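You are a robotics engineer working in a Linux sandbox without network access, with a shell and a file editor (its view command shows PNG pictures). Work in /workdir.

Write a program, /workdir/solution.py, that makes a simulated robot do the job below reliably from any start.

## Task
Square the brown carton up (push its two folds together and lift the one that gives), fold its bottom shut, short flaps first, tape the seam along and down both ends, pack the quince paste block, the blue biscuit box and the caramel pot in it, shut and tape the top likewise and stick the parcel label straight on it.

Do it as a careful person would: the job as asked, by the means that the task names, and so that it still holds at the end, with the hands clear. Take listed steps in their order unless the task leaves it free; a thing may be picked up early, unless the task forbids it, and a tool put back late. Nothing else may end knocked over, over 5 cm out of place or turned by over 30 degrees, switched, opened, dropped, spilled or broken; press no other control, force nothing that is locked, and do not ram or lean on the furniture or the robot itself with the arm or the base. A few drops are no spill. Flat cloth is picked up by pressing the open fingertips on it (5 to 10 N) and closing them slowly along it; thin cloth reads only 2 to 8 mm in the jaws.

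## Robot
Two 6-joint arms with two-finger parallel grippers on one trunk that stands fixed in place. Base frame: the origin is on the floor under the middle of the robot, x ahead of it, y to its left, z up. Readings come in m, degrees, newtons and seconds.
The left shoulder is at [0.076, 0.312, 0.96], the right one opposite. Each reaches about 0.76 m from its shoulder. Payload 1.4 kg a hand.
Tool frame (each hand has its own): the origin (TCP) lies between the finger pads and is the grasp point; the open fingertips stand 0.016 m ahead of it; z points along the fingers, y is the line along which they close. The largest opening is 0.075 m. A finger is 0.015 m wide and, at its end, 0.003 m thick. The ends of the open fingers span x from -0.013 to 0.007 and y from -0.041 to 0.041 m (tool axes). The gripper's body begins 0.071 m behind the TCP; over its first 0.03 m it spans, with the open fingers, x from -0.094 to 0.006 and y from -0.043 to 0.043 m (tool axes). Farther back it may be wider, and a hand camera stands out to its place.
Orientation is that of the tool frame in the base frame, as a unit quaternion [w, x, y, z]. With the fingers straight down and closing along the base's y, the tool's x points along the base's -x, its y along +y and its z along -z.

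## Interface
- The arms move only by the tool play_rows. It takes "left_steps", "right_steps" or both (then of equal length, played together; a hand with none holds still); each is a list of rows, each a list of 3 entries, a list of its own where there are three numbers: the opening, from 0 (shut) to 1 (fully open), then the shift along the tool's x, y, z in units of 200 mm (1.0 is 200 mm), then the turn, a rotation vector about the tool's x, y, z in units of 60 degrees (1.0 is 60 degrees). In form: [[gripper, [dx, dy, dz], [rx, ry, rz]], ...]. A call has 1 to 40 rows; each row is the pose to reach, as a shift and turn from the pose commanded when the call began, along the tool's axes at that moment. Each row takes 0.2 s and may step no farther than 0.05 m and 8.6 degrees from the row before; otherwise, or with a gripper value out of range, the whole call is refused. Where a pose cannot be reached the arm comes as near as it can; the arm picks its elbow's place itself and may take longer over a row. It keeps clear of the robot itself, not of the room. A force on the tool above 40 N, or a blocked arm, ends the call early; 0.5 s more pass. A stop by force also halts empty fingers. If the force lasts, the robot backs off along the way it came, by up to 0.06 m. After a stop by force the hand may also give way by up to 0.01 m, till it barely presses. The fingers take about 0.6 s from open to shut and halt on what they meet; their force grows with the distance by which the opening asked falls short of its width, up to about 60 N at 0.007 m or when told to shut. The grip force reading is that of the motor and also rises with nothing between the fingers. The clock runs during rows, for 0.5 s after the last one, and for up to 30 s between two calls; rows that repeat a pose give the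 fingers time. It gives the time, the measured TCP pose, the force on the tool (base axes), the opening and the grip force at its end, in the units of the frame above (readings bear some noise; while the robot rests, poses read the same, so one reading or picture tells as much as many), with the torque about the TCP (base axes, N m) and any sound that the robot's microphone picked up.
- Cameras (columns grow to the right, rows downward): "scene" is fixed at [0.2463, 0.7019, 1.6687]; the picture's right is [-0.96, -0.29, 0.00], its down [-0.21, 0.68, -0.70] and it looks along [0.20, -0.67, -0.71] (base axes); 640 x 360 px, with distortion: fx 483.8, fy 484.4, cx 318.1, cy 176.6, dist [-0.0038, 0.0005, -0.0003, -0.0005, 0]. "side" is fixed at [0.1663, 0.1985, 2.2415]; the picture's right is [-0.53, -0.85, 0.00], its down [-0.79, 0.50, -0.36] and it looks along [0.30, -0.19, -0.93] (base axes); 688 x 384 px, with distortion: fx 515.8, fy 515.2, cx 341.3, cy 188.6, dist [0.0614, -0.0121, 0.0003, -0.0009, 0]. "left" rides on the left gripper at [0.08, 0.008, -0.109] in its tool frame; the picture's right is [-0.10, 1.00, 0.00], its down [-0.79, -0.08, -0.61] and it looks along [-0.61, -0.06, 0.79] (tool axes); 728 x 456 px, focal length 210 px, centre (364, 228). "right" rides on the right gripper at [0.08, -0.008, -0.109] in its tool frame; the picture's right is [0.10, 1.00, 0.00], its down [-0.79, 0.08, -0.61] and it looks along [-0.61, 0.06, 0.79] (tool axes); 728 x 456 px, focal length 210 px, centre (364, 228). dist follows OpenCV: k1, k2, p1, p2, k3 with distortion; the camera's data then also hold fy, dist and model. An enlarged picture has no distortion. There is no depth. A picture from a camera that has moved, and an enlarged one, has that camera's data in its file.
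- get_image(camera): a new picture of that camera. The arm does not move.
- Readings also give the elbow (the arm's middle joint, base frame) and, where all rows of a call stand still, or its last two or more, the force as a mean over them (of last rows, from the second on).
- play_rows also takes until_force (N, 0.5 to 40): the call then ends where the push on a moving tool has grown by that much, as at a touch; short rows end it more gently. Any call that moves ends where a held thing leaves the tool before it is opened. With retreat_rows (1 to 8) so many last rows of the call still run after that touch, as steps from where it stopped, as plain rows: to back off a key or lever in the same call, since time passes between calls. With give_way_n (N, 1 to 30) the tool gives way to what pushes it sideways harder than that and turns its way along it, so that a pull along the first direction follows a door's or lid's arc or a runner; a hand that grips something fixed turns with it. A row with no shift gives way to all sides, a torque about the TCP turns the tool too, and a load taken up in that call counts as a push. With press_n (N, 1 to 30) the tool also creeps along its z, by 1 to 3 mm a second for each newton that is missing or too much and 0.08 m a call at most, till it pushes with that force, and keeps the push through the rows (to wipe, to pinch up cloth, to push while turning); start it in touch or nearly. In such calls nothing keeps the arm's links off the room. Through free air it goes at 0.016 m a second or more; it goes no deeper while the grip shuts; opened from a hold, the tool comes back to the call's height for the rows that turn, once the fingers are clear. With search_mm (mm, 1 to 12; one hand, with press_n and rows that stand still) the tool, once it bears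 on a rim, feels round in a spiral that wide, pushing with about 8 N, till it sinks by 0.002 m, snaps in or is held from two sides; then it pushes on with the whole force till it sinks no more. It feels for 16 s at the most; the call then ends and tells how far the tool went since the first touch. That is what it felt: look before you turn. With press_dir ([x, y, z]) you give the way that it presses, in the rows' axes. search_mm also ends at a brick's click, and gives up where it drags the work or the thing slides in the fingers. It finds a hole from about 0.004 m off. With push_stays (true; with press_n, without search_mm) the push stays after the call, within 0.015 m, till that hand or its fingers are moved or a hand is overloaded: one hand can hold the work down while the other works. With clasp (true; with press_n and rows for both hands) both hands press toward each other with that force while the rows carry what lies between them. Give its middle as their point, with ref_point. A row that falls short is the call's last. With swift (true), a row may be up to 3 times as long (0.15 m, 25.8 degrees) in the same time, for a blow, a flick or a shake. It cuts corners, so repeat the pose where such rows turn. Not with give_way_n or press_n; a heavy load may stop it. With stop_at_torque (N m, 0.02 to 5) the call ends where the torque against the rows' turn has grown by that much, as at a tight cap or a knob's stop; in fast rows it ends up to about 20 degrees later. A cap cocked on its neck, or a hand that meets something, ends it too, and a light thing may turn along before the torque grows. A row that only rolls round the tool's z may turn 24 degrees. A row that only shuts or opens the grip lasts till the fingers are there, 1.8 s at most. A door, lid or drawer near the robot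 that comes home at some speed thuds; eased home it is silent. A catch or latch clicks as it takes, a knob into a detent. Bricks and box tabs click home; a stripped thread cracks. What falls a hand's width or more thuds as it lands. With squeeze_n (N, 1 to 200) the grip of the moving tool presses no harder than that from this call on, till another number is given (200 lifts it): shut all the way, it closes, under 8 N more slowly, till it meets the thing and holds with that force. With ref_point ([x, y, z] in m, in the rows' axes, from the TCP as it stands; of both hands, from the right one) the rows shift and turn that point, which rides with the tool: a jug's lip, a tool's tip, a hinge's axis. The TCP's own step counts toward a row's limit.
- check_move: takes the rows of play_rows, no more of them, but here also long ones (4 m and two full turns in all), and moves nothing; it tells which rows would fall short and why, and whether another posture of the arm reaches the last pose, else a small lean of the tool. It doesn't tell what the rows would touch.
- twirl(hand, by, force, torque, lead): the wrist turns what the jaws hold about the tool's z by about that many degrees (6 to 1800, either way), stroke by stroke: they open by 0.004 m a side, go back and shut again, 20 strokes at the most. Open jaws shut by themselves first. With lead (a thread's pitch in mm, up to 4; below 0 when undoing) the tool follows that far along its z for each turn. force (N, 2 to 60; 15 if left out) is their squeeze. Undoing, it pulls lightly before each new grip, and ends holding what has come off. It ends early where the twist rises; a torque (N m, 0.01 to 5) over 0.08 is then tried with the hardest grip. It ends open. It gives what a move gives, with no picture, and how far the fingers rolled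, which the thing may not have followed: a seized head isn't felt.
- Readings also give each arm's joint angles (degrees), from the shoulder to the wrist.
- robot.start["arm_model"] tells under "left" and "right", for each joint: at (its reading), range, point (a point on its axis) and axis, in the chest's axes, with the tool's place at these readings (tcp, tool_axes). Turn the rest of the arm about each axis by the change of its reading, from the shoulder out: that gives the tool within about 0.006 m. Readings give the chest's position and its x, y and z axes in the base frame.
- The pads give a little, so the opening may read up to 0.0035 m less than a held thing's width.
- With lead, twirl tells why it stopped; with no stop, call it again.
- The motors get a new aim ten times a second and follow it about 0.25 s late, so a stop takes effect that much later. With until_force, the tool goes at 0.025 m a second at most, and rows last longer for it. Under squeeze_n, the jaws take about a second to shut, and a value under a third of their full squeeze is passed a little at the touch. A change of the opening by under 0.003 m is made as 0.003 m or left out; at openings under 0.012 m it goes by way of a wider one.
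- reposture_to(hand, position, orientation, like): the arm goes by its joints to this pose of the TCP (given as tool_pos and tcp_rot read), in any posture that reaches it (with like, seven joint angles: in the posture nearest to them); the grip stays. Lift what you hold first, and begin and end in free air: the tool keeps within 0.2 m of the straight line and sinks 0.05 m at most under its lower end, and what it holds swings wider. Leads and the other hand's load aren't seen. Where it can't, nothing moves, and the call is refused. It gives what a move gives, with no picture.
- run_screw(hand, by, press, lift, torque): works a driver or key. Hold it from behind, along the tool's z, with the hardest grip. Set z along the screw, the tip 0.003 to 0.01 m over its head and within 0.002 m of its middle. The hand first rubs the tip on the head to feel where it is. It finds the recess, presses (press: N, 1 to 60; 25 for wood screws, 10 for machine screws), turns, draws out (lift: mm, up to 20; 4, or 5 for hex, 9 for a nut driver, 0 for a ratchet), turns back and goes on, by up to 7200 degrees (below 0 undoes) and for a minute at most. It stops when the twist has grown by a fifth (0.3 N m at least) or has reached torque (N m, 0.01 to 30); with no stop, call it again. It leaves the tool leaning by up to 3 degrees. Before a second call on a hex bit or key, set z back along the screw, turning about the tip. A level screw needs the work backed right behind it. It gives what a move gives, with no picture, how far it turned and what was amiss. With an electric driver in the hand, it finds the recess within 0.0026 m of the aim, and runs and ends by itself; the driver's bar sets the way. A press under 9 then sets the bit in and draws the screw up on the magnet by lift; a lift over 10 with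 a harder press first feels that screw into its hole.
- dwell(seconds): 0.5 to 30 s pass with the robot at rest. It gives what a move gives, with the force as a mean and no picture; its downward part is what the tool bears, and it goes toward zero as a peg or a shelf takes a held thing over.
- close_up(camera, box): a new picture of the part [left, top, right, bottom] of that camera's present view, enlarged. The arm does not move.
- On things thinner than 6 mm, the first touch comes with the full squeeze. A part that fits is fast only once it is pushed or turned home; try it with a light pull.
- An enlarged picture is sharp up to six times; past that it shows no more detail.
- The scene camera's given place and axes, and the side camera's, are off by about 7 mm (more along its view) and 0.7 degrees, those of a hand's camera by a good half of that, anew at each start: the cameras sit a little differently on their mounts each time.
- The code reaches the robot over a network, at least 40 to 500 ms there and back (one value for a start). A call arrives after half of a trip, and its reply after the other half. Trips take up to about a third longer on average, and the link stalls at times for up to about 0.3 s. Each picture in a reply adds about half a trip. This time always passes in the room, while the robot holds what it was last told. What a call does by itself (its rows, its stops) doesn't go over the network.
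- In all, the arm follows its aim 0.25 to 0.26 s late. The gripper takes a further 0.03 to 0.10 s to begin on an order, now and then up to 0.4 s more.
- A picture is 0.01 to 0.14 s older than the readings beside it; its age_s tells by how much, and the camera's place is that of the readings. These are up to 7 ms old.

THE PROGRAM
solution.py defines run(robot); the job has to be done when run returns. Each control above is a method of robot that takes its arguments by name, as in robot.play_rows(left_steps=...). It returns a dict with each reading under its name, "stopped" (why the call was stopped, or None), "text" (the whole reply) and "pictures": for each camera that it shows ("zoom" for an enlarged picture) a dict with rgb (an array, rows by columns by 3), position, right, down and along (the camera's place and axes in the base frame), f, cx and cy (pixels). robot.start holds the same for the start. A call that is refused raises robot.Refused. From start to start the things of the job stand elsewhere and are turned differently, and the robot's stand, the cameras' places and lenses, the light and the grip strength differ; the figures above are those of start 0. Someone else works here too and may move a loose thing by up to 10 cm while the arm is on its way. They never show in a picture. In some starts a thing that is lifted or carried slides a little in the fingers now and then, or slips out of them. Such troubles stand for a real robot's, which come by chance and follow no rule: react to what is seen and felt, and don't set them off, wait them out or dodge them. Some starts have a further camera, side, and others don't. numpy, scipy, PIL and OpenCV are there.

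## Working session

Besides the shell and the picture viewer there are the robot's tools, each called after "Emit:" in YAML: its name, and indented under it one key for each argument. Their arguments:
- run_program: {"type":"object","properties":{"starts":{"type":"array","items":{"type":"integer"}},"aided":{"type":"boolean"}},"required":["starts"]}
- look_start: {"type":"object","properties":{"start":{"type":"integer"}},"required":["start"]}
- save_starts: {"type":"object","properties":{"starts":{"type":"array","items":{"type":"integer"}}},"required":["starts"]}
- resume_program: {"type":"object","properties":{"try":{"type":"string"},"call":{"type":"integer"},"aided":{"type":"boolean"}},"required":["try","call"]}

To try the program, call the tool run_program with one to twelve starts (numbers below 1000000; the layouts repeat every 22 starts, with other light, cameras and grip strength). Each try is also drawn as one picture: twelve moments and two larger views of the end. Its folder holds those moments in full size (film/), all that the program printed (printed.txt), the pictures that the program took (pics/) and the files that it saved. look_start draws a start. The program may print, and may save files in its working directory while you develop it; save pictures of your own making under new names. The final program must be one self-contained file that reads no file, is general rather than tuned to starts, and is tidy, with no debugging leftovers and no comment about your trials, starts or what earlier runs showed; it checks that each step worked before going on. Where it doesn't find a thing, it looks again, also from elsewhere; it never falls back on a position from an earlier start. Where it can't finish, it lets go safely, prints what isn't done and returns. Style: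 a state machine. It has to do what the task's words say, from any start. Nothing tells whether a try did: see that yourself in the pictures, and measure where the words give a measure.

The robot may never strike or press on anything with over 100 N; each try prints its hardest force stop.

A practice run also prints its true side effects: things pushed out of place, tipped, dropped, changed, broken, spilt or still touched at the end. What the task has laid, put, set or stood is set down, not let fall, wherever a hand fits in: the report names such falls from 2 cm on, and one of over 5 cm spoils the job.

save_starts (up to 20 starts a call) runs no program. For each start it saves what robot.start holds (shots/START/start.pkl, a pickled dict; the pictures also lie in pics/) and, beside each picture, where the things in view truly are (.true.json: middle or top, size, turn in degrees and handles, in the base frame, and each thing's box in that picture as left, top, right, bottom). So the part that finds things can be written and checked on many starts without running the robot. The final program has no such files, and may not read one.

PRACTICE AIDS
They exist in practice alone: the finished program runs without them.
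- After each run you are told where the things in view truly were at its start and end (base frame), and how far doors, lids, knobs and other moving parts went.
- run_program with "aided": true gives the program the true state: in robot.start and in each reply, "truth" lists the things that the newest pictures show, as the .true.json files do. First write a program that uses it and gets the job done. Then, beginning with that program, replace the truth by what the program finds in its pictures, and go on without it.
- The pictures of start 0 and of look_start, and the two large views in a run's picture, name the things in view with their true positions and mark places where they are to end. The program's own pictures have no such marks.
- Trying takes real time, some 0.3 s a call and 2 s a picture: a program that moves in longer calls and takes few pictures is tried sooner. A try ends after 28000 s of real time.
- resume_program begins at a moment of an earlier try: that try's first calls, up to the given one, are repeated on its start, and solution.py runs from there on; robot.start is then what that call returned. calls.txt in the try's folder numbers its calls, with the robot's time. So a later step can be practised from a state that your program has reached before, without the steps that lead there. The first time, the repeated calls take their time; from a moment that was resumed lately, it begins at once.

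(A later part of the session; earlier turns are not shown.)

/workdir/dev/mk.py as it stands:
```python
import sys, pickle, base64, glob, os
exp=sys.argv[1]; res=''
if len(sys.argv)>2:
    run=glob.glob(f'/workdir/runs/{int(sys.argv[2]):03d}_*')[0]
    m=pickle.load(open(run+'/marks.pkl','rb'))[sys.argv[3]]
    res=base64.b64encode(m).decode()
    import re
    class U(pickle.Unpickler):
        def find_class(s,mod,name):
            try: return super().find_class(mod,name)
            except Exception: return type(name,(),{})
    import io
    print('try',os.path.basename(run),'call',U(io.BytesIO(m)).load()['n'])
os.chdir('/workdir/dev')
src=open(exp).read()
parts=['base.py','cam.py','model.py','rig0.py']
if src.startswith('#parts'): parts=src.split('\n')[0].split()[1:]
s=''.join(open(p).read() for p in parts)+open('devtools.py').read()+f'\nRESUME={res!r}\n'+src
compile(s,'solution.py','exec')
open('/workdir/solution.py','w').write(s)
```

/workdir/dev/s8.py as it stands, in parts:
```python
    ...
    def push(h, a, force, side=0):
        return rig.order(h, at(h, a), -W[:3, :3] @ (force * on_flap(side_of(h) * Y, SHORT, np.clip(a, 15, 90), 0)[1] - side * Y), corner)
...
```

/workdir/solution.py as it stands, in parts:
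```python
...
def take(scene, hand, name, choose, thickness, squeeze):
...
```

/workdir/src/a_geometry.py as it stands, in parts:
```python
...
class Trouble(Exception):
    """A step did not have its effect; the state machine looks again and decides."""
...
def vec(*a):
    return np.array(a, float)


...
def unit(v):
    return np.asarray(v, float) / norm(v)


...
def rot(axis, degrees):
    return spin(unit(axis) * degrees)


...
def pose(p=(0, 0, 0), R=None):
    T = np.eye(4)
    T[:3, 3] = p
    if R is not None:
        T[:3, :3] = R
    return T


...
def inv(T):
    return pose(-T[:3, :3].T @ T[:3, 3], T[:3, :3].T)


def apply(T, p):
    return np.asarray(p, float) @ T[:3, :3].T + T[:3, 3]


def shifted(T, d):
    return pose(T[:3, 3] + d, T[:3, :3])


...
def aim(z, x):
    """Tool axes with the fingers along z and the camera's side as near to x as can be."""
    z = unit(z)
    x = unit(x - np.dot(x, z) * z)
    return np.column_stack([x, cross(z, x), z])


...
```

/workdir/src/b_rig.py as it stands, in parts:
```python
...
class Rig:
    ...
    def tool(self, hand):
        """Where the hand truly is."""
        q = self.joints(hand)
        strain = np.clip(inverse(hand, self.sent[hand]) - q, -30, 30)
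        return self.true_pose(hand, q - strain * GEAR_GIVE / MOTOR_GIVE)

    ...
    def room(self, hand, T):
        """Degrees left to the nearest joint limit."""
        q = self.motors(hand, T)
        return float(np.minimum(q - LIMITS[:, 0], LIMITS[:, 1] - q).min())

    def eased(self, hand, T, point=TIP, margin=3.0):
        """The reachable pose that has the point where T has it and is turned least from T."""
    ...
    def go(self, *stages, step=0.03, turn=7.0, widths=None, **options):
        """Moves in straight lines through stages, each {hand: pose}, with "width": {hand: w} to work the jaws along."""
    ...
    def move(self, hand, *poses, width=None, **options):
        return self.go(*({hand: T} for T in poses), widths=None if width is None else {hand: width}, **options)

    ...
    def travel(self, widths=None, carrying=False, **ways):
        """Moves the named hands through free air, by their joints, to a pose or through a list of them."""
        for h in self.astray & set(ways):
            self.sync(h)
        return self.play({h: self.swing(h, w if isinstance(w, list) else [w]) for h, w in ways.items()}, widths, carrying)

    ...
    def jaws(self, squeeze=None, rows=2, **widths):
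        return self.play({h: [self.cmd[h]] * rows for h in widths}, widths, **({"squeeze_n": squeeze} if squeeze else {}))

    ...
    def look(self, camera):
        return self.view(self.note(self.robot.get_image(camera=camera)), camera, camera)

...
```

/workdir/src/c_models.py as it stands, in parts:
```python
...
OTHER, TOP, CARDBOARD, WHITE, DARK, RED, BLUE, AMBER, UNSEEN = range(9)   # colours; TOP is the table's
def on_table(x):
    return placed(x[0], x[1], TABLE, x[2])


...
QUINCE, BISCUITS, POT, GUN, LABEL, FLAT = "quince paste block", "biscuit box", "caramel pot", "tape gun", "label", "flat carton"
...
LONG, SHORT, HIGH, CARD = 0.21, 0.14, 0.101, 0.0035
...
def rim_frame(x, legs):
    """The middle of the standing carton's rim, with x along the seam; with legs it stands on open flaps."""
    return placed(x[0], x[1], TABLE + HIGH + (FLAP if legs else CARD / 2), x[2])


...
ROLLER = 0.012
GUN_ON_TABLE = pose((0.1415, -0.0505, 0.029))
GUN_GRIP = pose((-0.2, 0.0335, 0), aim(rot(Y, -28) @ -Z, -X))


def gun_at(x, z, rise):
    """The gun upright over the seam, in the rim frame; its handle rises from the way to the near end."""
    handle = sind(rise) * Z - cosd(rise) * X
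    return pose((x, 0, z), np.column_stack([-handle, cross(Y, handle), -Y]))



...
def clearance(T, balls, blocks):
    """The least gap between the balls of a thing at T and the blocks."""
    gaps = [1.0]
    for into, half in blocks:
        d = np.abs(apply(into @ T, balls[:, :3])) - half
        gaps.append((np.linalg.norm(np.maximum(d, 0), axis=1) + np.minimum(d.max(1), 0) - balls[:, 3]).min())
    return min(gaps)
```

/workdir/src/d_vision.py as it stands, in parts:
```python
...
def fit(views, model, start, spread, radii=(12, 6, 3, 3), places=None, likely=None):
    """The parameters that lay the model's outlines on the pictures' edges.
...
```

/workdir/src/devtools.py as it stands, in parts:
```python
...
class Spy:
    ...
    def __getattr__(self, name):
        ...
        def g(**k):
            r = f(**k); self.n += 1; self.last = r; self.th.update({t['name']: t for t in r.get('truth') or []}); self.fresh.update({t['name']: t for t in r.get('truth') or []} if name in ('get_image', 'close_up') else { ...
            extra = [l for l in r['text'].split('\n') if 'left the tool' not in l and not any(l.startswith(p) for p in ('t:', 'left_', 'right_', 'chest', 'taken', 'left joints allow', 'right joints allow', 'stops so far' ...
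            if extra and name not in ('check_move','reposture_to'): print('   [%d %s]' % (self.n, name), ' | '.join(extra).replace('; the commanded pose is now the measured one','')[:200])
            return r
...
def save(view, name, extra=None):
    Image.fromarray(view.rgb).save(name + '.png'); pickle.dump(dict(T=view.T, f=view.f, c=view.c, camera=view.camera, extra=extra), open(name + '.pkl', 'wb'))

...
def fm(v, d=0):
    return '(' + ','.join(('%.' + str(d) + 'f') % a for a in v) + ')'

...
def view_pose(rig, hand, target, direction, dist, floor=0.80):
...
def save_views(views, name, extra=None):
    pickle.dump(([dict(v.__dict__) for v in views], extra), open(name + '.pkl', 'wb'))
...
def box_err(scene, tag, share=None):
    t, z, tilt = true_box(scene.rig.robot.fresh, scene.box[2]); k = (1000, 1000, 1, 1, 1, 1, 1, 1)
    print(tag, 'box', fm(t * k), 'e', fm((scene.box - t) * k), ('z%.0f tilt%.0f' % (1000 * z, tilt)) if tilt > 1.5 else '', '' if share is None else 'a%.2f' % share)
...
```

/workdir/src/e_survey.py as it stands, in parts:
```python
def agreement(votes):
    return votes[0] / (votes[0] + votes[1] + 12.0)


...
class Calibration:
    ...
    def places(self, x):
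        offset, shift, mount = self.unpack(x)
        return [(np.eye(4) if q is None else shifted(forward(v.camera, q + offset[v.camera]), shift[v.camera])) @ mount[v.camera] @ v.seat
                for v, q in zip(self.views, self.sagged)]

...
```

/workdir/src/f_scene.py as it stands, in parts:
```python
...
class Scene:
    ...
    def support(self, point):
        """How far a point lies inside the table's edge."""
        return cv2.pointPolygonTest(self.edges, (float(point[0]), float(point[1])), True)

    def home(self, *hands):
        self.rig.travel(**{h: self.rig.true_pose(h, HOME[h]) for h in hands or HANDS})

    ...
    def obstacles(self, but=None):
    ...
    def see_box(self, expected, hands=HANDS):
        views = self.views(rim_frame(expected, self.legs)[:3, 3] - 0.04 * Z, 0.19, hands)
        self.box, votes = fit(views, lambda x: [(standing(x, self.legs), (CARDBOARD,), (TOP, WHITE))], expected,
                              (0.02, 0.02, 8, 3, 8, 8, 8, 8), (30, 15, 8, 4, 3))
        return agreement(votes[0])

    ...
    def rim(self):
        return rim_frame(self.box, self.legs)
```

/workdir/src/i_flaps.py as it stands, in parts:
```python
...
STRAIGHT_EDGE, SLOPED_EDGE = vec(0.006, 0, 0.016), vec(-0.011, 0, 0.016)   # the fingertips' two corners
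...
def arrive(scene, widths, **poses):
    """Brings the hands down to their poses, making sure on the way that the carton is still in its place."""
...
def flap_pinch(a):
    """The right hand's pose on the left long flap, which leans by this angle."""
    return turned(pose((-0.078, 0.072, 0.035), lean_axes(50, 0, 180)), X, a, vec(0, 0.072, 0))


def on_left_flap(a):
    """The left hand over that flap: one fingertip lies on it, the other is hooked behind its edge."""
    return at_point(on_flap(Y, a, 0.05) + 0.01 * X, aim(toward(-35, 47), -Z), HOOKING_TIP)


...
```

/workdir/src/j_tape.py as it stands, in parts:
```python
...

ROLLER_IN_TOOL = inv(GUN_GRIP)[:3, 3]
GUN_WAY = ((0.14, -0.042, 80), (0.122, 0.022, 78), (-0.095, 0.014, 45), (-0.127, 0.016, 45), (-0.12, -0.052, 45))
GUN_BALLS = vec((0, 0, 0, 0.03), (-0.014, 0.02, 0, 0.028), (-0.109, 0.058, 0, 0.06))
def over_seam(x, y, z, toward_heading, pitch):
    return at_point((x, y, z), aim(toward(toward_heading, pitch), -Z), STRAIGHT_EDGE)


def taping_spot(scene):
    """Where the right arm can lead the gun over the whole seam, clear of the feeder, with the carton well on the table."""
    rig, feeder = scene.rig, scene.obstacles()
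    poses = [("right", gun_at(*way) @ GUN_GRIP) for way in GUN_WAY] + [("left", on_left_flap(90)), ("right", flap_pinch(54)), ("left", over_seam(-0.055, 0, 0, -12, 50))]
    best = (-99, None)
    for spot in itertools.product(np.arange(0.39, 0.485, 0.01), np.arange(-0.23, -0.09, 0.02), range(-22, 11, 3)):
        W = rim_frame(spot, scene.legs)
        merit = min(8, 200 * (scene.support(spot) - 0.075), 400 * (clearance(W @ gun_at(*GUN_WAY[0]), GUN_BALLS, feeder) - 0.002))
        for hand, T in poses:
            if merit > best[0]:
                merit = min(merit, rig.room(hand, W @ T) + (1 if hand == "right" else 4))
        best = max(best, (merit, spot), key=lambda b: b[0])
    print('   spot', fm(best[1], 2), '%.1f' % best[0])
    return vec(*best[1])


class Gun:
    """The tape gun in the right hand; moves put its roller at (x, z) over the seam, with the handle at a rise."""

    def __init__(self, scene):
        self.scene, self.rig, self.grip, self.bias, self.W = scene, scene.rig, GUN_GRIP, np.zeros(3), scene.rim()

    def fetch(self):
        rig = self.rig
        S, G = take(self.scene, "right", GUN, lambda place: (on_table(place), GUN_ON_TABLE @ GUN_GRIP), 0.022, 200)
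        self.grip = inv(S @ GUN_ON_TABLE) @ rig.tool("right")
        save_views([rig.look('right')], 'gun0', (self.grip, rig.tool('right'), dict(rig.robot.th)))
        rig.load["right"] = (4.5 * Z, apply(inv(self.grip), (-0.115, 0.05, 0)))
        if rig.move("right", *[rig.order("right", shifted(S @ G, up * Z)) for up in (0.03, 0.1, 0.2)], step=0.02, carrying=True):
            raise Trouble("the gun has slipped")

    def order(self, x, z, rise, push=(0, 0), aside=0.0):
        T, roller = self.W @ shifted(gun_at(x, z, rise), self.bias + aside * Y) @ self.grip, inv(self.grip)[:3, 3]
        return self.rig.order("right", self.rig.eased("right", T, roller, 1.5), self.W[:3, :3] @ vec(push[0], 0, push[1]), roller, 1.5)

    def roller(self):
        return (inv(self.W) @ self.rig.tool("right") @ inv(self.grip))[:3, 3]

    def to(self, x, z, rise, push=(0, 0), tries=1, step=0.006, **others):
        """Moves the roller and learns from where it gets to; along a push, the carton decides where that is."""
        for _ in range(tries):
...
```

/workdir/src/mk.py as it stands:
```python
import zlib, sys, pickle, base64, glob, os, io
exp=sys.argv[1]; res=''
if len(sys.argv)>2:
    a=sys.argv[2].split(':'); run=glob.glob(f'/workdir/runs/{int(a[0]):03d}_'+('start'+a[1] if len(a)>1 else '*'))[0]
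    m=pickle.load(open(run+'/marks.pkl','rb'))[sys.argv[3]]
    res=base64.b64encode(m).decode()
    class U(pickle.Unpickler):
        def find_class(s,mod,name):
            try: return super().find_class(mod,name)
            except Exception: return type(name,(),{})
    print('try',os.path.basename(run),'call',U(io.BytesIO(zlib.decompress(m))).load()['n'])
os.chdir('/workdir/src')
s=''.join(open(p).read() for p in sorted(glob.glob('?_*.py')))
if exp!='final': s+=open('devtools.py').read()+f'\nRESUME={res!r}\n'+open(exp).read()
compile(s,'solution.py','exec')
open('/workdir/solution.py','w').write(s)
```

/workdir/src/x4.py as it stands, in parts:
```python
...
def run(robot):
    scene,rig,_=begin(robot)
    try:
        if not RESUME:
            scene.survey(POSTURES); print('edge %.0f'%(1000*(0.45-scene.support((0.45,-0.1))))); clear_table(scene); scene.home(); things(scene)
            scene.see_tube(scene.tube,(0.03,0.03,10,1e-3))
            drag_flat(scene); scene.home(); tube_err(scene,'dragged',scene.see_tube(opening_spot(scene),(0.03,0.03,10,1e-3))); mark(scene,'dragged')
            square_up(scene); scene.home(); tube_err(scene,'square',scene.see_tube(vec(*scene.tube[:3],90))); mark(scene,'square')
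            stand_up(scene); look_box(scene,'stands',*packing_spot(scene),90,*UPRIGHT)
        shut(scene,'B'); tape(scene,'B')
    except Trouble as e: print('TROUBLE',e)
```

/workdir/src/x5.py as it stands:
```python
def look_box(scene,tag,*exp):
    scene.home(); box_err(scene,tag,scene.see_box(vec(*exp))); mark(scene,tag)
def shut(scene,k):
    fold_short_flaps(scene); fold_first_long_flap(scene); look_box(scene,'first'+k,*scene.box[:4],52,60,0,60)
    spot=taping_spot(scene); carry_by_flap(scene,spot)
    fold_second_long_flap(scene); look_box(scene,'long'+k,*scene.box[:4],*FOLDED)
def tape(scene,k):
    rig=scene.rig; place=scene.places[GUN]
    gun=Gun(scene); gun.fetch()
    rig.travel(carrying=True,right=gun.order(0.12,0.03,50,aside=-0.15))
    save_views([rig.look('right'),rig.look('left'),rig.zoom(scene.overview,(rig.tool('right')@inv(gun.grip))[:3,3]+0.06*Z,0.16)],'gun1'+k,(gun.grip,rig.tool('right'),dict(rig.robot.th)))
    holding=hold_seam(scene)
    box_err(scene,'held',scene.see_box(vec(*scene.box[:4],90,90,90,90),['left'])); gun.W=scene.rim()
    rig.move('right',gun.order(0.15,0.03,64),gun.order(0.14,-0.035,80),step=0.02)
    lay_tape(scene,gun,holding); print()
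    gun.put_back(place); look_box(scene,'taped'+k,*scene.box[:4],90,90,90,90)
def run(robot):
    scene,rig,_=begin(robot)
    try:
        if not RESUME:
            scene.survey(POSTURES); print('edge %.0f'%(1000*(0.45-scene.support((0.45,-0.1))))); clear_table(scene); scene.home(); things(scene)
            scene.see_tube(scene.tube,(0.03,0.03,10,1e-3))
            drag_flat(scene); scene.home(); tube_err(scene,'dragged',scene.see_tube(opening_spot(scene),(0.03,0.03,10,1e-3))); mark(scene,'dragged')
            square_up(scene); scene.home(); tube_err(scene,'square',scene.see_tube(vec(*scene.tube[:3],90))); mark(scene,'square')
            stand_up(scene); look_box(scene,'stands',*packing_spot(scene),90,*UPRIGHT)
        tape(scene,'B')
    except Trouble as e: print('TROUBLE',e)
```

View /tmp/m.png

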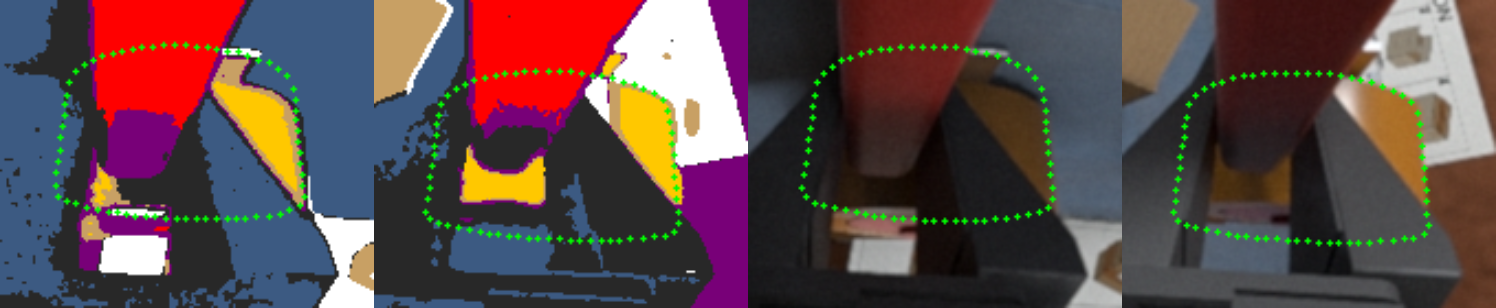

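```bash
cd /workdir/src; python3 - <<'E'
s=open('c_models.py').read()
s=s.replace('''GUN_GRIP = pose((-0.2, 0.0335, 0), aim(rot(Y, -28) @ -Z, -X))
''','''GUN_GRIP = pose((-0.2, 0.0335, 0), aim(rot(Y, -28) @ -Z, -X))
HANDLE_END = np.array([vec(-0.274, 0.0325, 0) + np.multiply(corner, vec(0.0185, 0.006, 0.013) + 0.0054 * unit(way))
                       for corner in itertools.product((-1, 1), repeat=3) for way in itertools.product((0, 1), repeat=3) if any(way)])
''')
open('c_models.py','w').write(s)
s=open('j_tape.py').read()
i=s.index('def taping_spot')
s=s[:i]+'''def taping_spot(scene):
    """Where the right arm can lead the gun over the whole seam, clear of the feeder, with the carton well on the table."""
    rig, feeder = scene.rig, scene.obstacles()
    poses = [("right", gun_at(*way) @ GUN_GRIP) for way in GUN_WAY] + [("right", flap_pinch(54))]
    poses += [("left", on_left_flap(90)), ("left", over_seam(-0.055, 0, 0, -12, 50))]
    best = (-99, None)
    for spot in itertools.product(np.arange(0.39, 0.485, 0.01), np.arange(-0.23, -0.09, 0.02), range(-22, 11, 3)):
        W = rim_frame(spot, scene.legs)
        merit = min(10, 200 * (scene.support(spot) - 0.075), 400 * (clearance(W @ gun_at(*GUN_WAY[0]), GUN_BALLS, feeder) - 0.002))
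        for hand, T in poses:
            if merit > best[0]:
                merit = min(merit, rig.room(hand, W @ T) + (1 if hand == "right" else 4))
        best = max(best, (merit, spot), key=lambda b: b[0])
    print('   spot', fm(best[1], 2), '%.1f' % best[0])
    return vec(*best[1])


class Gun:
    """The tape gun in the right hand; moves put its roller at (x, z) over the seam, with the handle at a rise."""

    def __init__(self, scene):
        self.scene, self.rig, self.home = scene, scene.rig, scene.places[GUN]
        self.grip, self.bias, self.W = GUN_GRIP, np.zeros(3), scene.rim()

    def fetch(self):
        rig = self.rig
        S, self.grip = take(self.scene, "right", GUN, lambda place: (on_table(place), GUN_ON_TABLE @ GUN_GRIP), 0.022, 200)
        self.grip = inv(S @ GUN_ON_TABLE) @ rig.tool("right")
        rig.load["right"] = (4.5 * Z, apply(inv(self.grip), (-0.115, 0.05, 0)))
        if rig.move("right", *[rig.order("right", shifted(S @ GUN_ON_TABLE @ self.grip, up * Z)) for up in (0.03, 0.1, 0.2)], step=0.02, carrying=True):
            raise Trouble("the gun has slipped")

    def follow(self):
        """Sees by the handle's end how the gun has slid in the jaws."""
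        view, T = self.rig.look("right"), self.rig.tool("right") @ inv(self.grip)
        slid, votes = fit([view], lambda x: [([apply(T, HANDLE_END + x)], (RED,), (OTHER, TOP, WHITE, CARDBOARD, BLUE))],
                          np.zeros(3), (0.015, 0.003, 0.015), (50, 30, 15, 8, 4, 3))
        print(' slid', fm(1000 * slid, 1), votes, end='')
        if agreement(votes[0]) < 0.4 or slid[2] > 0.008:
            raise Trouble("the gun has slipped")
        self.grip = pose((-slid[0], 0, -min(0, slid[2]))) @ self.grip

    def order(self, x, z, rise, push=(0, 0), aside=0.0):
        T, roller = self.W @ shifted(gun_at(x, z, rise), self.bias + aside * Y) @ self.grip, inv(self.grip)[:3, 3]
        return self.rig.order("right", T, self.W[:3, :3] @ vec(push[0], 0, push[1]), roller, 1.5)

    def roller(self):
        return (inv(self.W) @ self.rig.tool("right") @ inv(self.grip))[:3, 3]

    def to(self, x, z, rise, push=(0, 0), tries=1, step=0.006, **others):
        """Moves the roller and learns from where it gets to; along a push, the carton decides where that is."""
        for _ in range(tries):
            stop = self.rig.go({"right": self.order(x, z, rise, push), **others}, step=step, turn=3, carrying=True)
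            off = (vec(x, 0, z) - self.roller()) * (not push[0], 1, not push[1])
            print('  %.0f,%.0f' % (1000 * x, 1000 * z), fm(1000 * self.roller()), self.rig.heard.count('rip'), stop or '', end=';')
            if stop == "slipped":
                raise Trouble("the gun has slipped")
            self.bias = np.clip(self.bias + 0.7 * off, -0.035, 0.035)
            if np.abs(off).max() < 0.004:
                break

    def roll(self, way, push, rips, **others):
        """Rolls along the way; the tape rips off its roll once for each stretch that sticks. Harder again, if that is too seldom."""
        for harder, points in ((1, way), (1.35, way[::-1] + way[1:]), (1.7, way[::-1] + way[1:])):
            for point in points:
                self.to(*point, harder * vec(*push), **others)
            if self.rig.heard.count("rip") >= rips:
                return
        raise Trouble("the tape doesn't stick")

    def put_back(self):
        rig = self.rig
        P = on_table(self.home) @ GUN_ON_TABLE @ self.grip
        rig.travel(carrying=True, right=rig.order("right", shifted(P, 0.16 * Z)))
        rig.move("right", rig.order("right", shifted(P, 0.02 * Z)), step=0.02)
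        rig.load["right"] = None
        rig.move("right", shifted(P, -0.002 * Z), step=0.008)
        rig.jaws(right=0.055)
        rig.move("right", shifted(P, 0.05 * Z), rig.eased("right", shifted(P, 0.16 * Z)), step=0.02)


def hold_seam(scene, force=23):
    """Presses both long flaps shut with a left fingertip on either side of the seam."""
    rig, W = scene.rig, scene.rim()

    def holding(z, down, ahead=0.0):
        return rig.order("left", W @ over_seam(-0.055, 0, z, -12, 50), ahead * W[:3, 0] - down * Z, STRAIGHT_EDGE)
    arrive(scene, {"left": 0.066}, left=holding(0.05, 0))
    rig.go(*[{"left": holding(z, down), "width": {"left": width}} for z, down, width in
             ((0.034, 0, 0.06), (0.03, 6, 0.052), (0.022, 12, 0.044), (0.012, 16, 0.036), (0.002, force, 0.03))], step=0.008, turn=4)
    print('   hold', fm(1000 * apply(inv(W) @ rig.tool('left'), STRAIGHT_EDGE)))
    return lambda ahead, z=0.002, down=force: holding(z, down, ahead)


def lay_tape(scene, gun, holding):
    """Rolls the tape up the far wall, along the seam and down the near wall, and cuts it."""
    rig, W, end = scene.rig, scene.rim(), LONG / 2 + CARD + ROLLER
    gun.W, rig.heard = W, []

    def anchor(z, down=0.0, x=0.0, y=0.058, back=0.0):
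        return rig.order("left", W @ over_seam(x, y, z, -55, 32), -down * Z - back * W[:3, 0], STRAIGHT_EDGE)

    def on_top(*places):
        return [(x, 0.014, np.interp(x, (-0.09, 0.04), (45, 76))) for x in places]
    rig.move("right", gun.order(0.15, 0.03, 64), gun.order(0.14, -0.035, 80), step=0.02)
    gun.follow()
    gun.to(0.133, -0.042, 80, tries=3)
    gun.roll([(end, z, 80) for z in (-0.042, -0.022, -0.006)], (-9, 0), 3, left=holding(6))
    gun.to(end, -0.004, 80, (-1, 0), step=0.012, left=holding(0))
    gun.W = W = shifted(W, np.clip(gun.roller()[0] - end, -0.01, 0.01) * W[:3, 0])
    gun.to(0.124, 0.022, 78, tries=2)
    gun.to(0.104, 0.022, 76, tries=3)
    gun.roll(on_top(0.102, 0.08, 0.06, 0.045), (0, -11), 6)
    rig.move("left", holding(0, down=2), holding(0, 0.03, 0), anchor(0.04, x=-0.08, y=0.09), step=0.015)
    rig.move("left", anchor(0.03), anchor(0.002), anchor(0.002, 16), width=0, step=0.015)
    gun.follow()
    gun.roll(on_top(0.045, 0.02, -0.01, -0.04, -0.07, -0.095), (0, -11), 13)
    gun.bias = vec(-0.003, gun.bias[1] / 2, -0.006)
    gun.to(-0.1, 0.018, 45, step=0.012)
    gun.follow()
    gun.to(-0.129, 0.016, 45)
    gun.to(-0.127, -0.012, 44, tries=2)
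    gun.to(-end, -0.012, 43, (2.5, 0))
    gun.roll([(-end, z, 43) for z in (-0.012, -0.03, -0.048)], (5.5, 0), 16, left=anchor(0.002, 18, back=3))
    for rise in (52, 58, 64, 70):
        gun.to(-end, -0.05, rise, (5, 0))
        if "snap" in rig.heard:
            break
    rig.go({"right": gun.order(-0.15, -0.04, 55), "left": anchor(0.002)}, {"right": gun.order(-0.14, 0.03, 45), "left": anchor(0.03)},
           {"left": anchor(0.06, x=-0.05, y=0.14)}, step=0.02)
    rig.move("right", gun.order(0, 0.04, 45, aside=-0.15))
'''
s=s.replace("ROLLER_IN_TOOL = inv(GUN_GRIP)[:3, 3]\n","")
open('j_tape.py','w').write(s)
s=open('x4.py').read()
i=s.index('def tape('); j=s.index('def run(')
s=s[:i]+'''def tape(scene,k):
    rig=scene.rig
    gun=Gun(scene); gun.fetch()
    rig.travel(carrying=True,right=gun.order(0.12,0.03,50,aside=-0.15)); gun.follow()
    holding=hold_seam(scene)
    box_err(scene,'held',scene.see_box(vec(*scene.box[:4],90,90,90,90),['left'])); gun.W=scene.rim()
    lay_tape(scene,gun,holding); print()
    gun.put_back(); look_box(scene,'taped'+k,*scene.box[:4],90,90,90,90)
'''+s[j:]
open('x4.py','w').write(s)
open('x5.py','w').write(s.replace("        shut(scene,'B'); tape(scene,'B')","        tape(scene,'B')"))
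s=open('devtools.py').read()
s=s.replace("and 'times; it has' not in l]","and 'times; it has' not in l and not l.startswith('heard: rip')]")
open('devtools.py','w').write(s)
E
python3 mk.py x5.py 61:13 longB
```

```text
try 061_start13 call 138
```

Emit:
resume_program:
  try: "061_start13"
  call: 138
  aided: true

```text
start 13: the program ran to its end; ended at 375 s after 66 calls; force stops 0; side effects: gal carton front bottom is still touched; gal gun is still touched; picture: runs/063_start13/film.png
truly, at the start (base frame, m): brown carton middle [0.475, -0.08, 0.742], turned -90.0 degrees; quince paste block middle [0.361, 0.182, 0.758], turned -178.0 degrees; brown carton inside top [0.43, -0.08, 0.813], turned -90.0 degrees; blue biscuit box middle [0.61, 0.275, 0.761], turned -114.0 degrees; caramel pot middle [0.45, 0.358, 0.764], turned 125.0 degrees; parcel label middle [0.665, 0.11, 0.815], turned -90.0 degrees; brown carton front bottom flap middle [0.389, -0.08, 0.742], turned to 0.0 degrees (shut 90.0, open 0.0); brown carton left bottom flap middle [0.393, -0.045, 0.748], turned to 0.0 degrees (shut 90.0, open 0.0); brown carton back bottom flap middle [0.389, -0.22, 0.751], turned to 0.0 degrees (shut 90.0, open 0.0); brown carton right bottom flap middle [0.393, -0.255, 0.744], turned to -0.0 degrees (shut 90.0, open 0.0); brown carton left wall middle [0.475, -0.045, 0.748], turned to 2.0 degrees (shut 90.0, open 0.0); brown carton back wall middle [0.475, -0.22, 0.751], turned to 178.0 degrees (shut 90.0, open 0.0); brown carton right wall middle [0.475, -0.255, 0.744], turned to 2.0 degrees (shut 90.0, open 0.0); brown carton left top flap middle [0.557, -0.045, 0.748], turned to 0.0 degrees (shut 90.0, open 0.0); brown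 carton front top flap middle [0.561, -0.08, 0.742], turned to 0.0 degrees (shut 90.0, open 0.0); brown carton back top flap middle [0.561, -0.22, 0.751], turned to 0.0 degrees (shut 90.0, open 0.0)
truly, at the end (base frame, m): brown carton middle [0.452, -0.153, 0.861], turned 159.0 degrees; quince paste block middle [0.538, 0.365, 0.758], turned -90.0 degrees; brown carton inside top [0.426, -0.219, 0.906], turned 159.0 degrees; blue biscuit box middle [0.61, 0.275, 0.761], turned -114.0 degrees; caramel pot middle [0.45, 0.358, 0.764], turned 125.0 degrees; parcel label middle [0.665, 0.11, 0.815], turned -90.0 degrees; brown carton front bottom flap middle [0.439, -0.186, 0.912], turned to 90.3 degrees (shut 90.0, open 0.0); brown carton right bottom flap middle [0.359, -0.194, 0.908], turned to 90.0 degrees (shut 90.0, open 0.0); red tape gun middle [0.288, -0.161, 1.031], turned -24.0 degrees; brown carton back bottom flap middle [0.412, -0.253, 0.912], turned to 90.2 degrees (shut 90.0, open 0.0); brown carton left bottom flap middle [0.492, -0.245, 0.908], turned to 90.0 degrees (shut 90.0, open 0.0); brown carton right wall middle [0.326, -0.181, 0.861], turned to 89.7 degrees (shut 90.0, open 0.0); brown carton back wall middle [0.399, -0.286, 0.861], turned to 90.3 degrees (shut 90.0, open 0.0); brown carton front top flap middle [0.452, -0.153, 0.775], turned to 1.2 degrees (shut 90.0, open 0.0); brown carton left wall middle [0.525, -0.259, 0.861], turned to 89.7 degrees (shut 90.0, open 0.0); brown carton right top flap middle [0.326, -0.18, 0.779], turned to 0.0 degrees (shut 90.0, open 0.0)
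truly, parts that move: brown carton front bottom flap turns from 90 (shut) to 0 (open) degrees: 0 at the start, 0 to 90.4 on the way, 90.3 at the end; brown carton left bottom flap turns from 90 (shut) to 0 (open) degrees: 0 at the start, 0 to 90 on the way, 90 at the end; brown carton back bottom flap turns from 90 (shut) to 0 (open) degrees: 0 at the start, 0 to 90.4 on the way, 90.2 at the end; brown carton right bottom flap turns from 90 (shut) to 0 (open) degrees: -0 at the start, -0 to 90 on the way, 90 at the end; brown carton left wall turns from 90 (shut) to 0 (open) degrees: 2 at the start, 2 to 89.7 on the way, 89.7 at the end; brown carton back wall turns from 90 (shut) to 0 (open) degrees: 178 at the start, 90.3 to 178 on the way, 90.3 at the end; brown carton right wall turns from 90 (shut) to 0 (open) degrees: 2 at the start, 2 to 89.7 on the way, 89.7 at the end; brown carton left top flap turns from 90 (shut) to 0 (open) degrees: 0 at the start, 0 to 1 on the way, 1 at the end
 slid (1.5,0.4,-1.3) [[90. 10.]]   confirm (-7,-4,-1) 0.60
   hold (-53,1,5)
held box (425,-219,-21,90,90,90,90,90) e (11,4,-0,4,-0,0,-4,0)  a0.63
 slid (-0.5,0.8,0.3) [[87.  8.]]  133,-42 (132,1,-44) 0 ;  120,-42 (114,3,-40) 1 ;  120,-22 (113,1,-27) 1 ;  120,-6 (113,1,-4) 2 ;  120,-6 (-33,18,22) 3 ;  120,-22 (-35,20,16) 3 ;  120,-42 (-33,24,17) 3 ;  120,-22 (-33,19,17) 3 ;  120,-6 (-34,12,16) 4 ;  120,-4 (95,7,14) 6 ;  124,22 (128,-30,-13) 6 ;  124,22 (120,-13,9) 6 ;  104,22 (107,-5,22) 6 ;  104,22 (103,0,22) 6 ;  102,14 (99,-7,11) 6 ;  80,14 (98,-6,11) 6 ;  60,14 (71,1,12) 7 ;  45,14 (47,1,12) 8 ; slid (0.2,1.3,-1.0) [[87. 10.]]  45,14 (44,2,11) 9 ;  20,14 (15,0,11) 10 ;  -10,14 (-16,-0,13) 11 ;  -40,14 (-44,-2,10) 13 ;  -70,14 (-69,-4,11) 14 ;  -95,14 (-92,-1,11) 15 ;  -100,18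 (-103,7,15) 15 ; slid (0.7,1.0,0.7) [[87. 11.]]  -129,16 (-128,3,17) 15 ;  -127,-12 (-127,1,-11) 15 ;  -120,-12 (-99,-6,5) 15 ;  -120,-12 (-70,-13,14) 15 ;   [193 play_rows] heard: snap
  -120,-30 (-61,3,8) 15 ;  -120,-48 (-53,8,9) 15 ;  -120,-48 (-43,-6,9) 15 ;  -120,-30 (-46,-11,6) 15 ;  -120,-12 (-51,-8,9) 15 ;  -120,-30 (-48,0,7) 15 ;  -120,-48 (-41,9,8) 15 ;  -120,-48 (-33,-9,7) 15 ;  -120,-30 (-36,-8,6) 15 ;  -120,-12 (-37,-5,20) 15 ;  -120,-30 (-37,1,6) 15 ;  -120,-48 (-30,5,7) 15 ;TROUBLE the tape doesn't stick
```

```bash
cd /workdir/runs/063_start13; ls film pics | tr '\n' ' ' | cut -c1-600; python3 -c "
from PIL import Image
im=Image.open('film.png'); print(im.size)
a=Image.open(sorted(__import__('glob').glob('film/*'))[-1]); print(a.size)
w,h=im.size; im.crop((0,int(h*0.55),w,h)).save('/tmp/m.png')"
```

```text
film: 00_257s.png 01_270s.png 02_270s.png 03_287s.png 04_304s.png 05_304s.png 06_321s.png 07_321s.png 08_340s.png 09_360s.png 10_360s.png 11_375s.png  pics: 168_right.json 168_right.png 170_right.json 170_right.png 174_right.json 174_right.png 181_right.json 181_right.png 183_zoom.json 183_zoom.png 184_left.json 184_left.png 188_zoom.json 188_zoom.png 189_left.json 189_left.png 191_right.json 191_right.png 214_right.json 214_right.png 223_right.json 223_right.png 
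(1280, 1000)
(640, 400)
```

View /tmp/m.png

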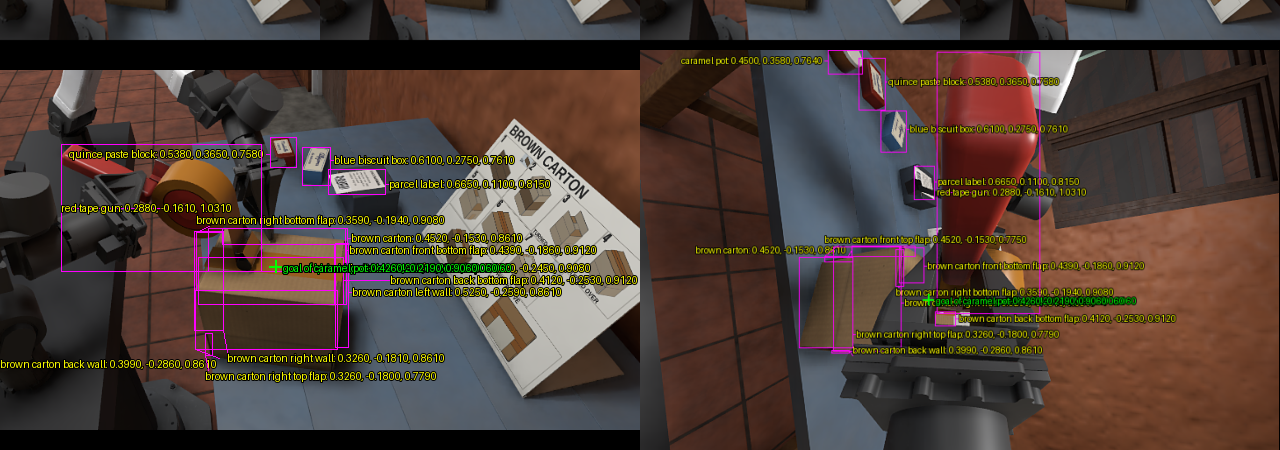

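```bash
cd /workdir/src; python3 - <<'E'
s=open('j_tape.py').read()
i=s.index('    def roll(self'); j=s.index('    def put_back')
s=s[:i]+'''    def stick(self, place, direction, forces, **others):
        """Presses harder and harder till the tape is heard to rip off its roll; returns a push that is enough."""
        before = self.rig.heard.count("rip")
        for force in forces:
            self.to(*place, force * vec(*direction), **others)
            if self.rig.heard.count("rip") > before:
                return (force + 1.5) * vec(*direction)
        raise Trouble("the tape doesn't stick")

'''+s[j:]
i=s.index('    def on_top(')
s=s[:i]+'''    def roll_top(*places):
        for x in places:
            gun.to(x, RIDING, np.interp(x, (-0.09, 0.04), (45, 76)), (0, -11))
    rig.move("right", gun.order(0.15, 0.03, 64), gun.order(0.14, -0.04, 80), step=0.02)
    gun.follow()
    gun.to(0.128, -0.052, 80, tries=3)
    push = gun.stick((end, -0.052, 80), (-1, 0), (4, 7, 9, 11), left=holding(6))
    for z, tries in ((-0.05, 1), (-0.031, 2), (-0.014, 3)):
        gun.to(end, z, 80, push, tries)
    gun.to(end, -0.012, 80, (-1, 0), step=0.012, left=holding(0))
    gun.W = shifted(gun.W, np.clip(gun.roller()[0] - end, -0.01, 0.01) * W[:3, 0])
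    gun.to(0.124, 0.022, 78, tries=2)
    gun.to(0.102, 0.022, 76, tries=3)
    roll_top(0.1, 0.08, 0.06, 0.045)
    rig.move("left", holding(0, down=2), holding(0, 0.03, 0), anchor(0.04, x=-0.08, y=0.09), step=0.015)
    rig.move("left", anchor(0.03), anchor(0.002), anchor(0.002, 16), width=0, step=0.015)
    gun.follow()
    roll_top(0.02, -0.01, -0.04, -0.07, -0.095)
    gun.W = shifted(gun.W, np.clip(gun.roller()[2] - RIDING, -0.008, 0.008) * Z)
    gun.bias = vec(-0.003, gun.bias[1] / 2, -0.006)
    gun.to(-0.1, 0.02, 45, step=0.012)
    gun.follow()
    gun.to(-0.129, 0.018, 45)
    gun.to(-0.126, -0.032, 44, tries=2)
    gun.to(-end + 0.002, -0.033, 44, (0.5, 0))
    push = gun.stick((-end, -0.032, 44), (1, 0), (2.5, 4, 5.5, 7, 8.5), left=anchor(0.002, 18, back=3))
    for z, tries in ((-0.026, 2), (-0.016, 3), (-0.035, 1), (-0.05, 2)):
        gun.to(-end, z, 44, push, tries)
    for rise in (52, 58, 64, 70):
        gun.to(-end, -0.05, rise, push)
        if "snap" in rig.heard:
            break
    rig.go({"right": gun.order(-0.15, -0.04, 55), "left": anchor(0.002)}, {"right": gun.order(-0.14, 0.03, 45), "left": anchor(0.03)},
           {"left": anchor(0.06, x=-0.05, y=0.14)}, step=0.02)
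    rig.move("right", gun.order(0, 0.04, 45, aside=-0.15))
'''
s=s.replace("GUN_WAY = (","RIDING = ROLLER + CARD / 2\nGUN_WAY = (")
open('j_tape.py','w').write(s)
s=open('x5.py').read()
s=s.replace("        tape(scene,'B')","""        tape(scene,'B'); W=scene.rim()
        T=view_pose(rig,'left',apply(W,(.1085,0,-.03)),W[:3,:3]@vec(-.35,-.6,-.6),.2,.93); print(T[0]); rig.travel(left=T[1]); save_views([rig.look('left')],'far'); scene.home()""")
open('x5.py','w').write(s)
E
python3 mk.py x5.py 61:13 longB
```

```text
try 061_start13 call 138
```

Emit:
resume_program:
  try: "061_start13"
  call: 138
  aided: true

```text
start 13: the program ran to its end; ended at 392 s after 71 calls; force stops 0; side effects: none; picture: runs/064_start13/film.png
truly, at the start (base frame, m): brown carton middle [0.475, -0.08, 0.742], turned -90.0 degrees; quince paste block middle [0.361, 0.182, 0.758], turned -178.0 degrees; brown carton inside top [0.43, -0.08, 0.813], turned -90.0 degrees; blue biscuit box middle [0.61, 0.275, 0.761], turned -114.0 degrees; caramel pot middle [0.45, 0.358, 0.764], turned 125.0 degrees; parcel label middle [0.665, 0.11, 0.815], turned -90.0 degrees; brown carton front bottom flap middle [0.389, -0.08, 0.742], turned to 0.0 degrees (shut 90.0, open 0.0); brown carton left bottom flap middle [0.393, -0.045, 0.748], turned to 0.0 degrees (shut 90.0, open 0.0); brown carton back bottom flap middle [0.389, -0.22, 0.751], turned to 0.0 degrees (shut 90.0, open 0.0); brown carton right bottom flap middle [0.393, -0.255, 0.744], turned to -0.0 degrees (shut 90.0, open 0.0); brown carton left wall middle [0.475, -0.045, 0.748], turned to 2.0 degrees (shut 90.0, open 0.0); brown carton back wall middle [0.475, -0.22, 0.751], turned to 178.0 degrees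 (shut 90.0, open 0.0); brown carton right wall middle [0.475, -0.255, 0.744], turned to 2.0 degrees (shut 90.0, open 0.0); brown carton left top flap middle [0.557, -0.045, 0.748], turned to 0.0 degrees (shut 90.0, open 0.0); brown carton front top flap middle [0.561, -0.08, 0.742], turned to 0.0 degrees (shut 90.0, open 0.0); brown carton back top flap middle [0.561, -0.22, 0.751], turned to 0.0 degrees (shut 90.0, open 0.0)
truly, at the end (base frame, m): brown carton middle [0.453, -0.154, 0.861], turned 159.0 degrees; quince paste block middle [0.538, 0.365, 0.758], turned -90.0 degrees; brown carton inside top [0.427, -0.221, 0.906], turned 159.0 degrees; blue biscuit box middle [0.61, 0.275, 0.761], turned -114.0 degrees; caramel pot middle [0.45, 0.358, 0.764], turned 125.0 degrees; parcel label middle [0.665, 0.11, 0.815], turned -90.0 degrees; brown carton back bottom flap middle [0.414, -0.255, 0.912], turned to 90.3 degrees (shut 90.0, open 0.0); brown carton right bottom flap middle [0.361, -0.195, 0.908], turned to 90.0 degrees (shut 90.0, open 0.0); brown carton back wall middle [0.401, -0.288, 0.861], turned to 90.0 degrees (shut 90.0, open 0.0); brown carton front bottom flap middle [0.44, -0.187, 0.912], turned to 90.3 degrees (shut 90.0, open 0.0); brown carton left bottom flap middle [0.493, -0.247, 0.908], turned to 90.0 degrees (shut 90.0, open 0.0); brown carton right wall middle [0.327, -0.182, 0.861], turned to 90.0 degrees (shut 90.0, open 0.0); brown carton left wall middle [0.526, -0.26, 0.861], turned to 90.0 degrees (shut 90.0, open 0.0); brown carton back top flap middle [0.402, -0.285, 0.775], turned to 4.2 degrees (shut 90.0, open 0.0); brown carton right top flap middle [0.327, -0.182, 0.779], turned to 0.0 degrees (shut 90.0, open 0.0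); brown carton left top flap middle [0.526, -0.26, 0.779], turned to 1.0 degrees (shut 90.0, open 0.0)
truly, parts that move: brown carton front bottom flap turns from 90 (shut) to 0 (open) degrees: 0 at the start, 0 to 90.4 on the way, 90.3 at the end; brown carton left bottom flap turns from 90 (shut) to 0 (open) degrees: 0 at the start, 0 to 90 on the way, 90 at the end; brown carton back bottom flap turns from 90 (shut) to 0 (open) degrees: 0 at the start, 0 to 90.4 on the way, 90.3 at the end; brown carton right bottom flap turns from 90 (shut) to 0 (open) degrees: -0 at the start, -0 to 90 on the way, 90 at the end; brown carton left wall turns from 90 (shut) to 0 (open) degrees: 2 at the start, 2 to 90 on the way, 90 at the end; brown carton back wall turns from 90 (shut) to 0 (open) degrees: 178 at the start, 90 to 178 on the way, 90 at the end; brown carton right wall turns from 90 (shut) to 0 (open) degrees: 2 at the start, 2 to 90 on the way, 90 at the end; brown carton left top flap turns from 90 (shut) to 0 (open) degrees: 0 at the start, 0 to 1 on the way, 1 at the end
 slid (0.7,0.8,-0.8) [[99. 10.]]   confirm (-10,-1,-1) 0.57
   hold (-53,0,8)
held box (426,-219,-22,90,90,90,90,90) e (11,5,-0,6,-0,0,-6,0)  a0.56
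 slid (-0.9,0.7,-0.7) [[94.  8.]]  128,-52 (128,1,-52) 0 ;  120,-52 (117,3,-52) 1 ;  120,-50 (118,2,-50) 1 ;  120,-31 (118,-3,-33) 2 ;  120,-14 (118,-2,-15) 3 ;  120,-12 (116,-1,-10) 3 ;  124,22 (125,0,24) 3 ;  102,22 (102,1,25) 3 ;  100,14 (99,-6,11) 4 ;  80,14 (98,-5,11) 4 ;  60,14 (69,-0,12) 5 ;  45,14 (47,1,12) 6 ; slid (0.4,0.7,0.0) [[98.  9.]]  20,14 (13,1,12) 7 ;  -10,14 (-14,0,12) 8 ;  -40,14 (-45,0,10) 10 ;  -70,14 (-69,-3,10) 12 ;  -95,14 (-92,-1,11) 13 ;  -100,20 (-102,5,16) 13 ; slid (-0.1,0.1,0.5) [[92. 10.]]  -129,18 (-127,4,19) 13 ;  -126,-32 (-127,-0,-30) 13 ;  -118,-33 (-120,-1,-33) 13 ;  -120,-32 (-120,-1,-34) 13 ;  -120,-32 (-121,-1,-35) 14 ;  -120,-26 (-120,-2,-29) 14 ;  -120,-16 (-120,-1,-18) 15 ;  -120,-35 (-120,2,-26) 16 ;  -120,-50 (-120,3,-45) 17 ;  -120,-50 (-120,3,-49) 17 ;   [195 play_rows] heard: snap
  -120,-50 (-123,2,-54) 17 ;
tapedB box (427,-221,-21,90,90,90,90,90) e (7,2,0,0,-4,0,4,0)  a0.94
MARK tapedB 206 t 380.1
-46.765953699787545
```

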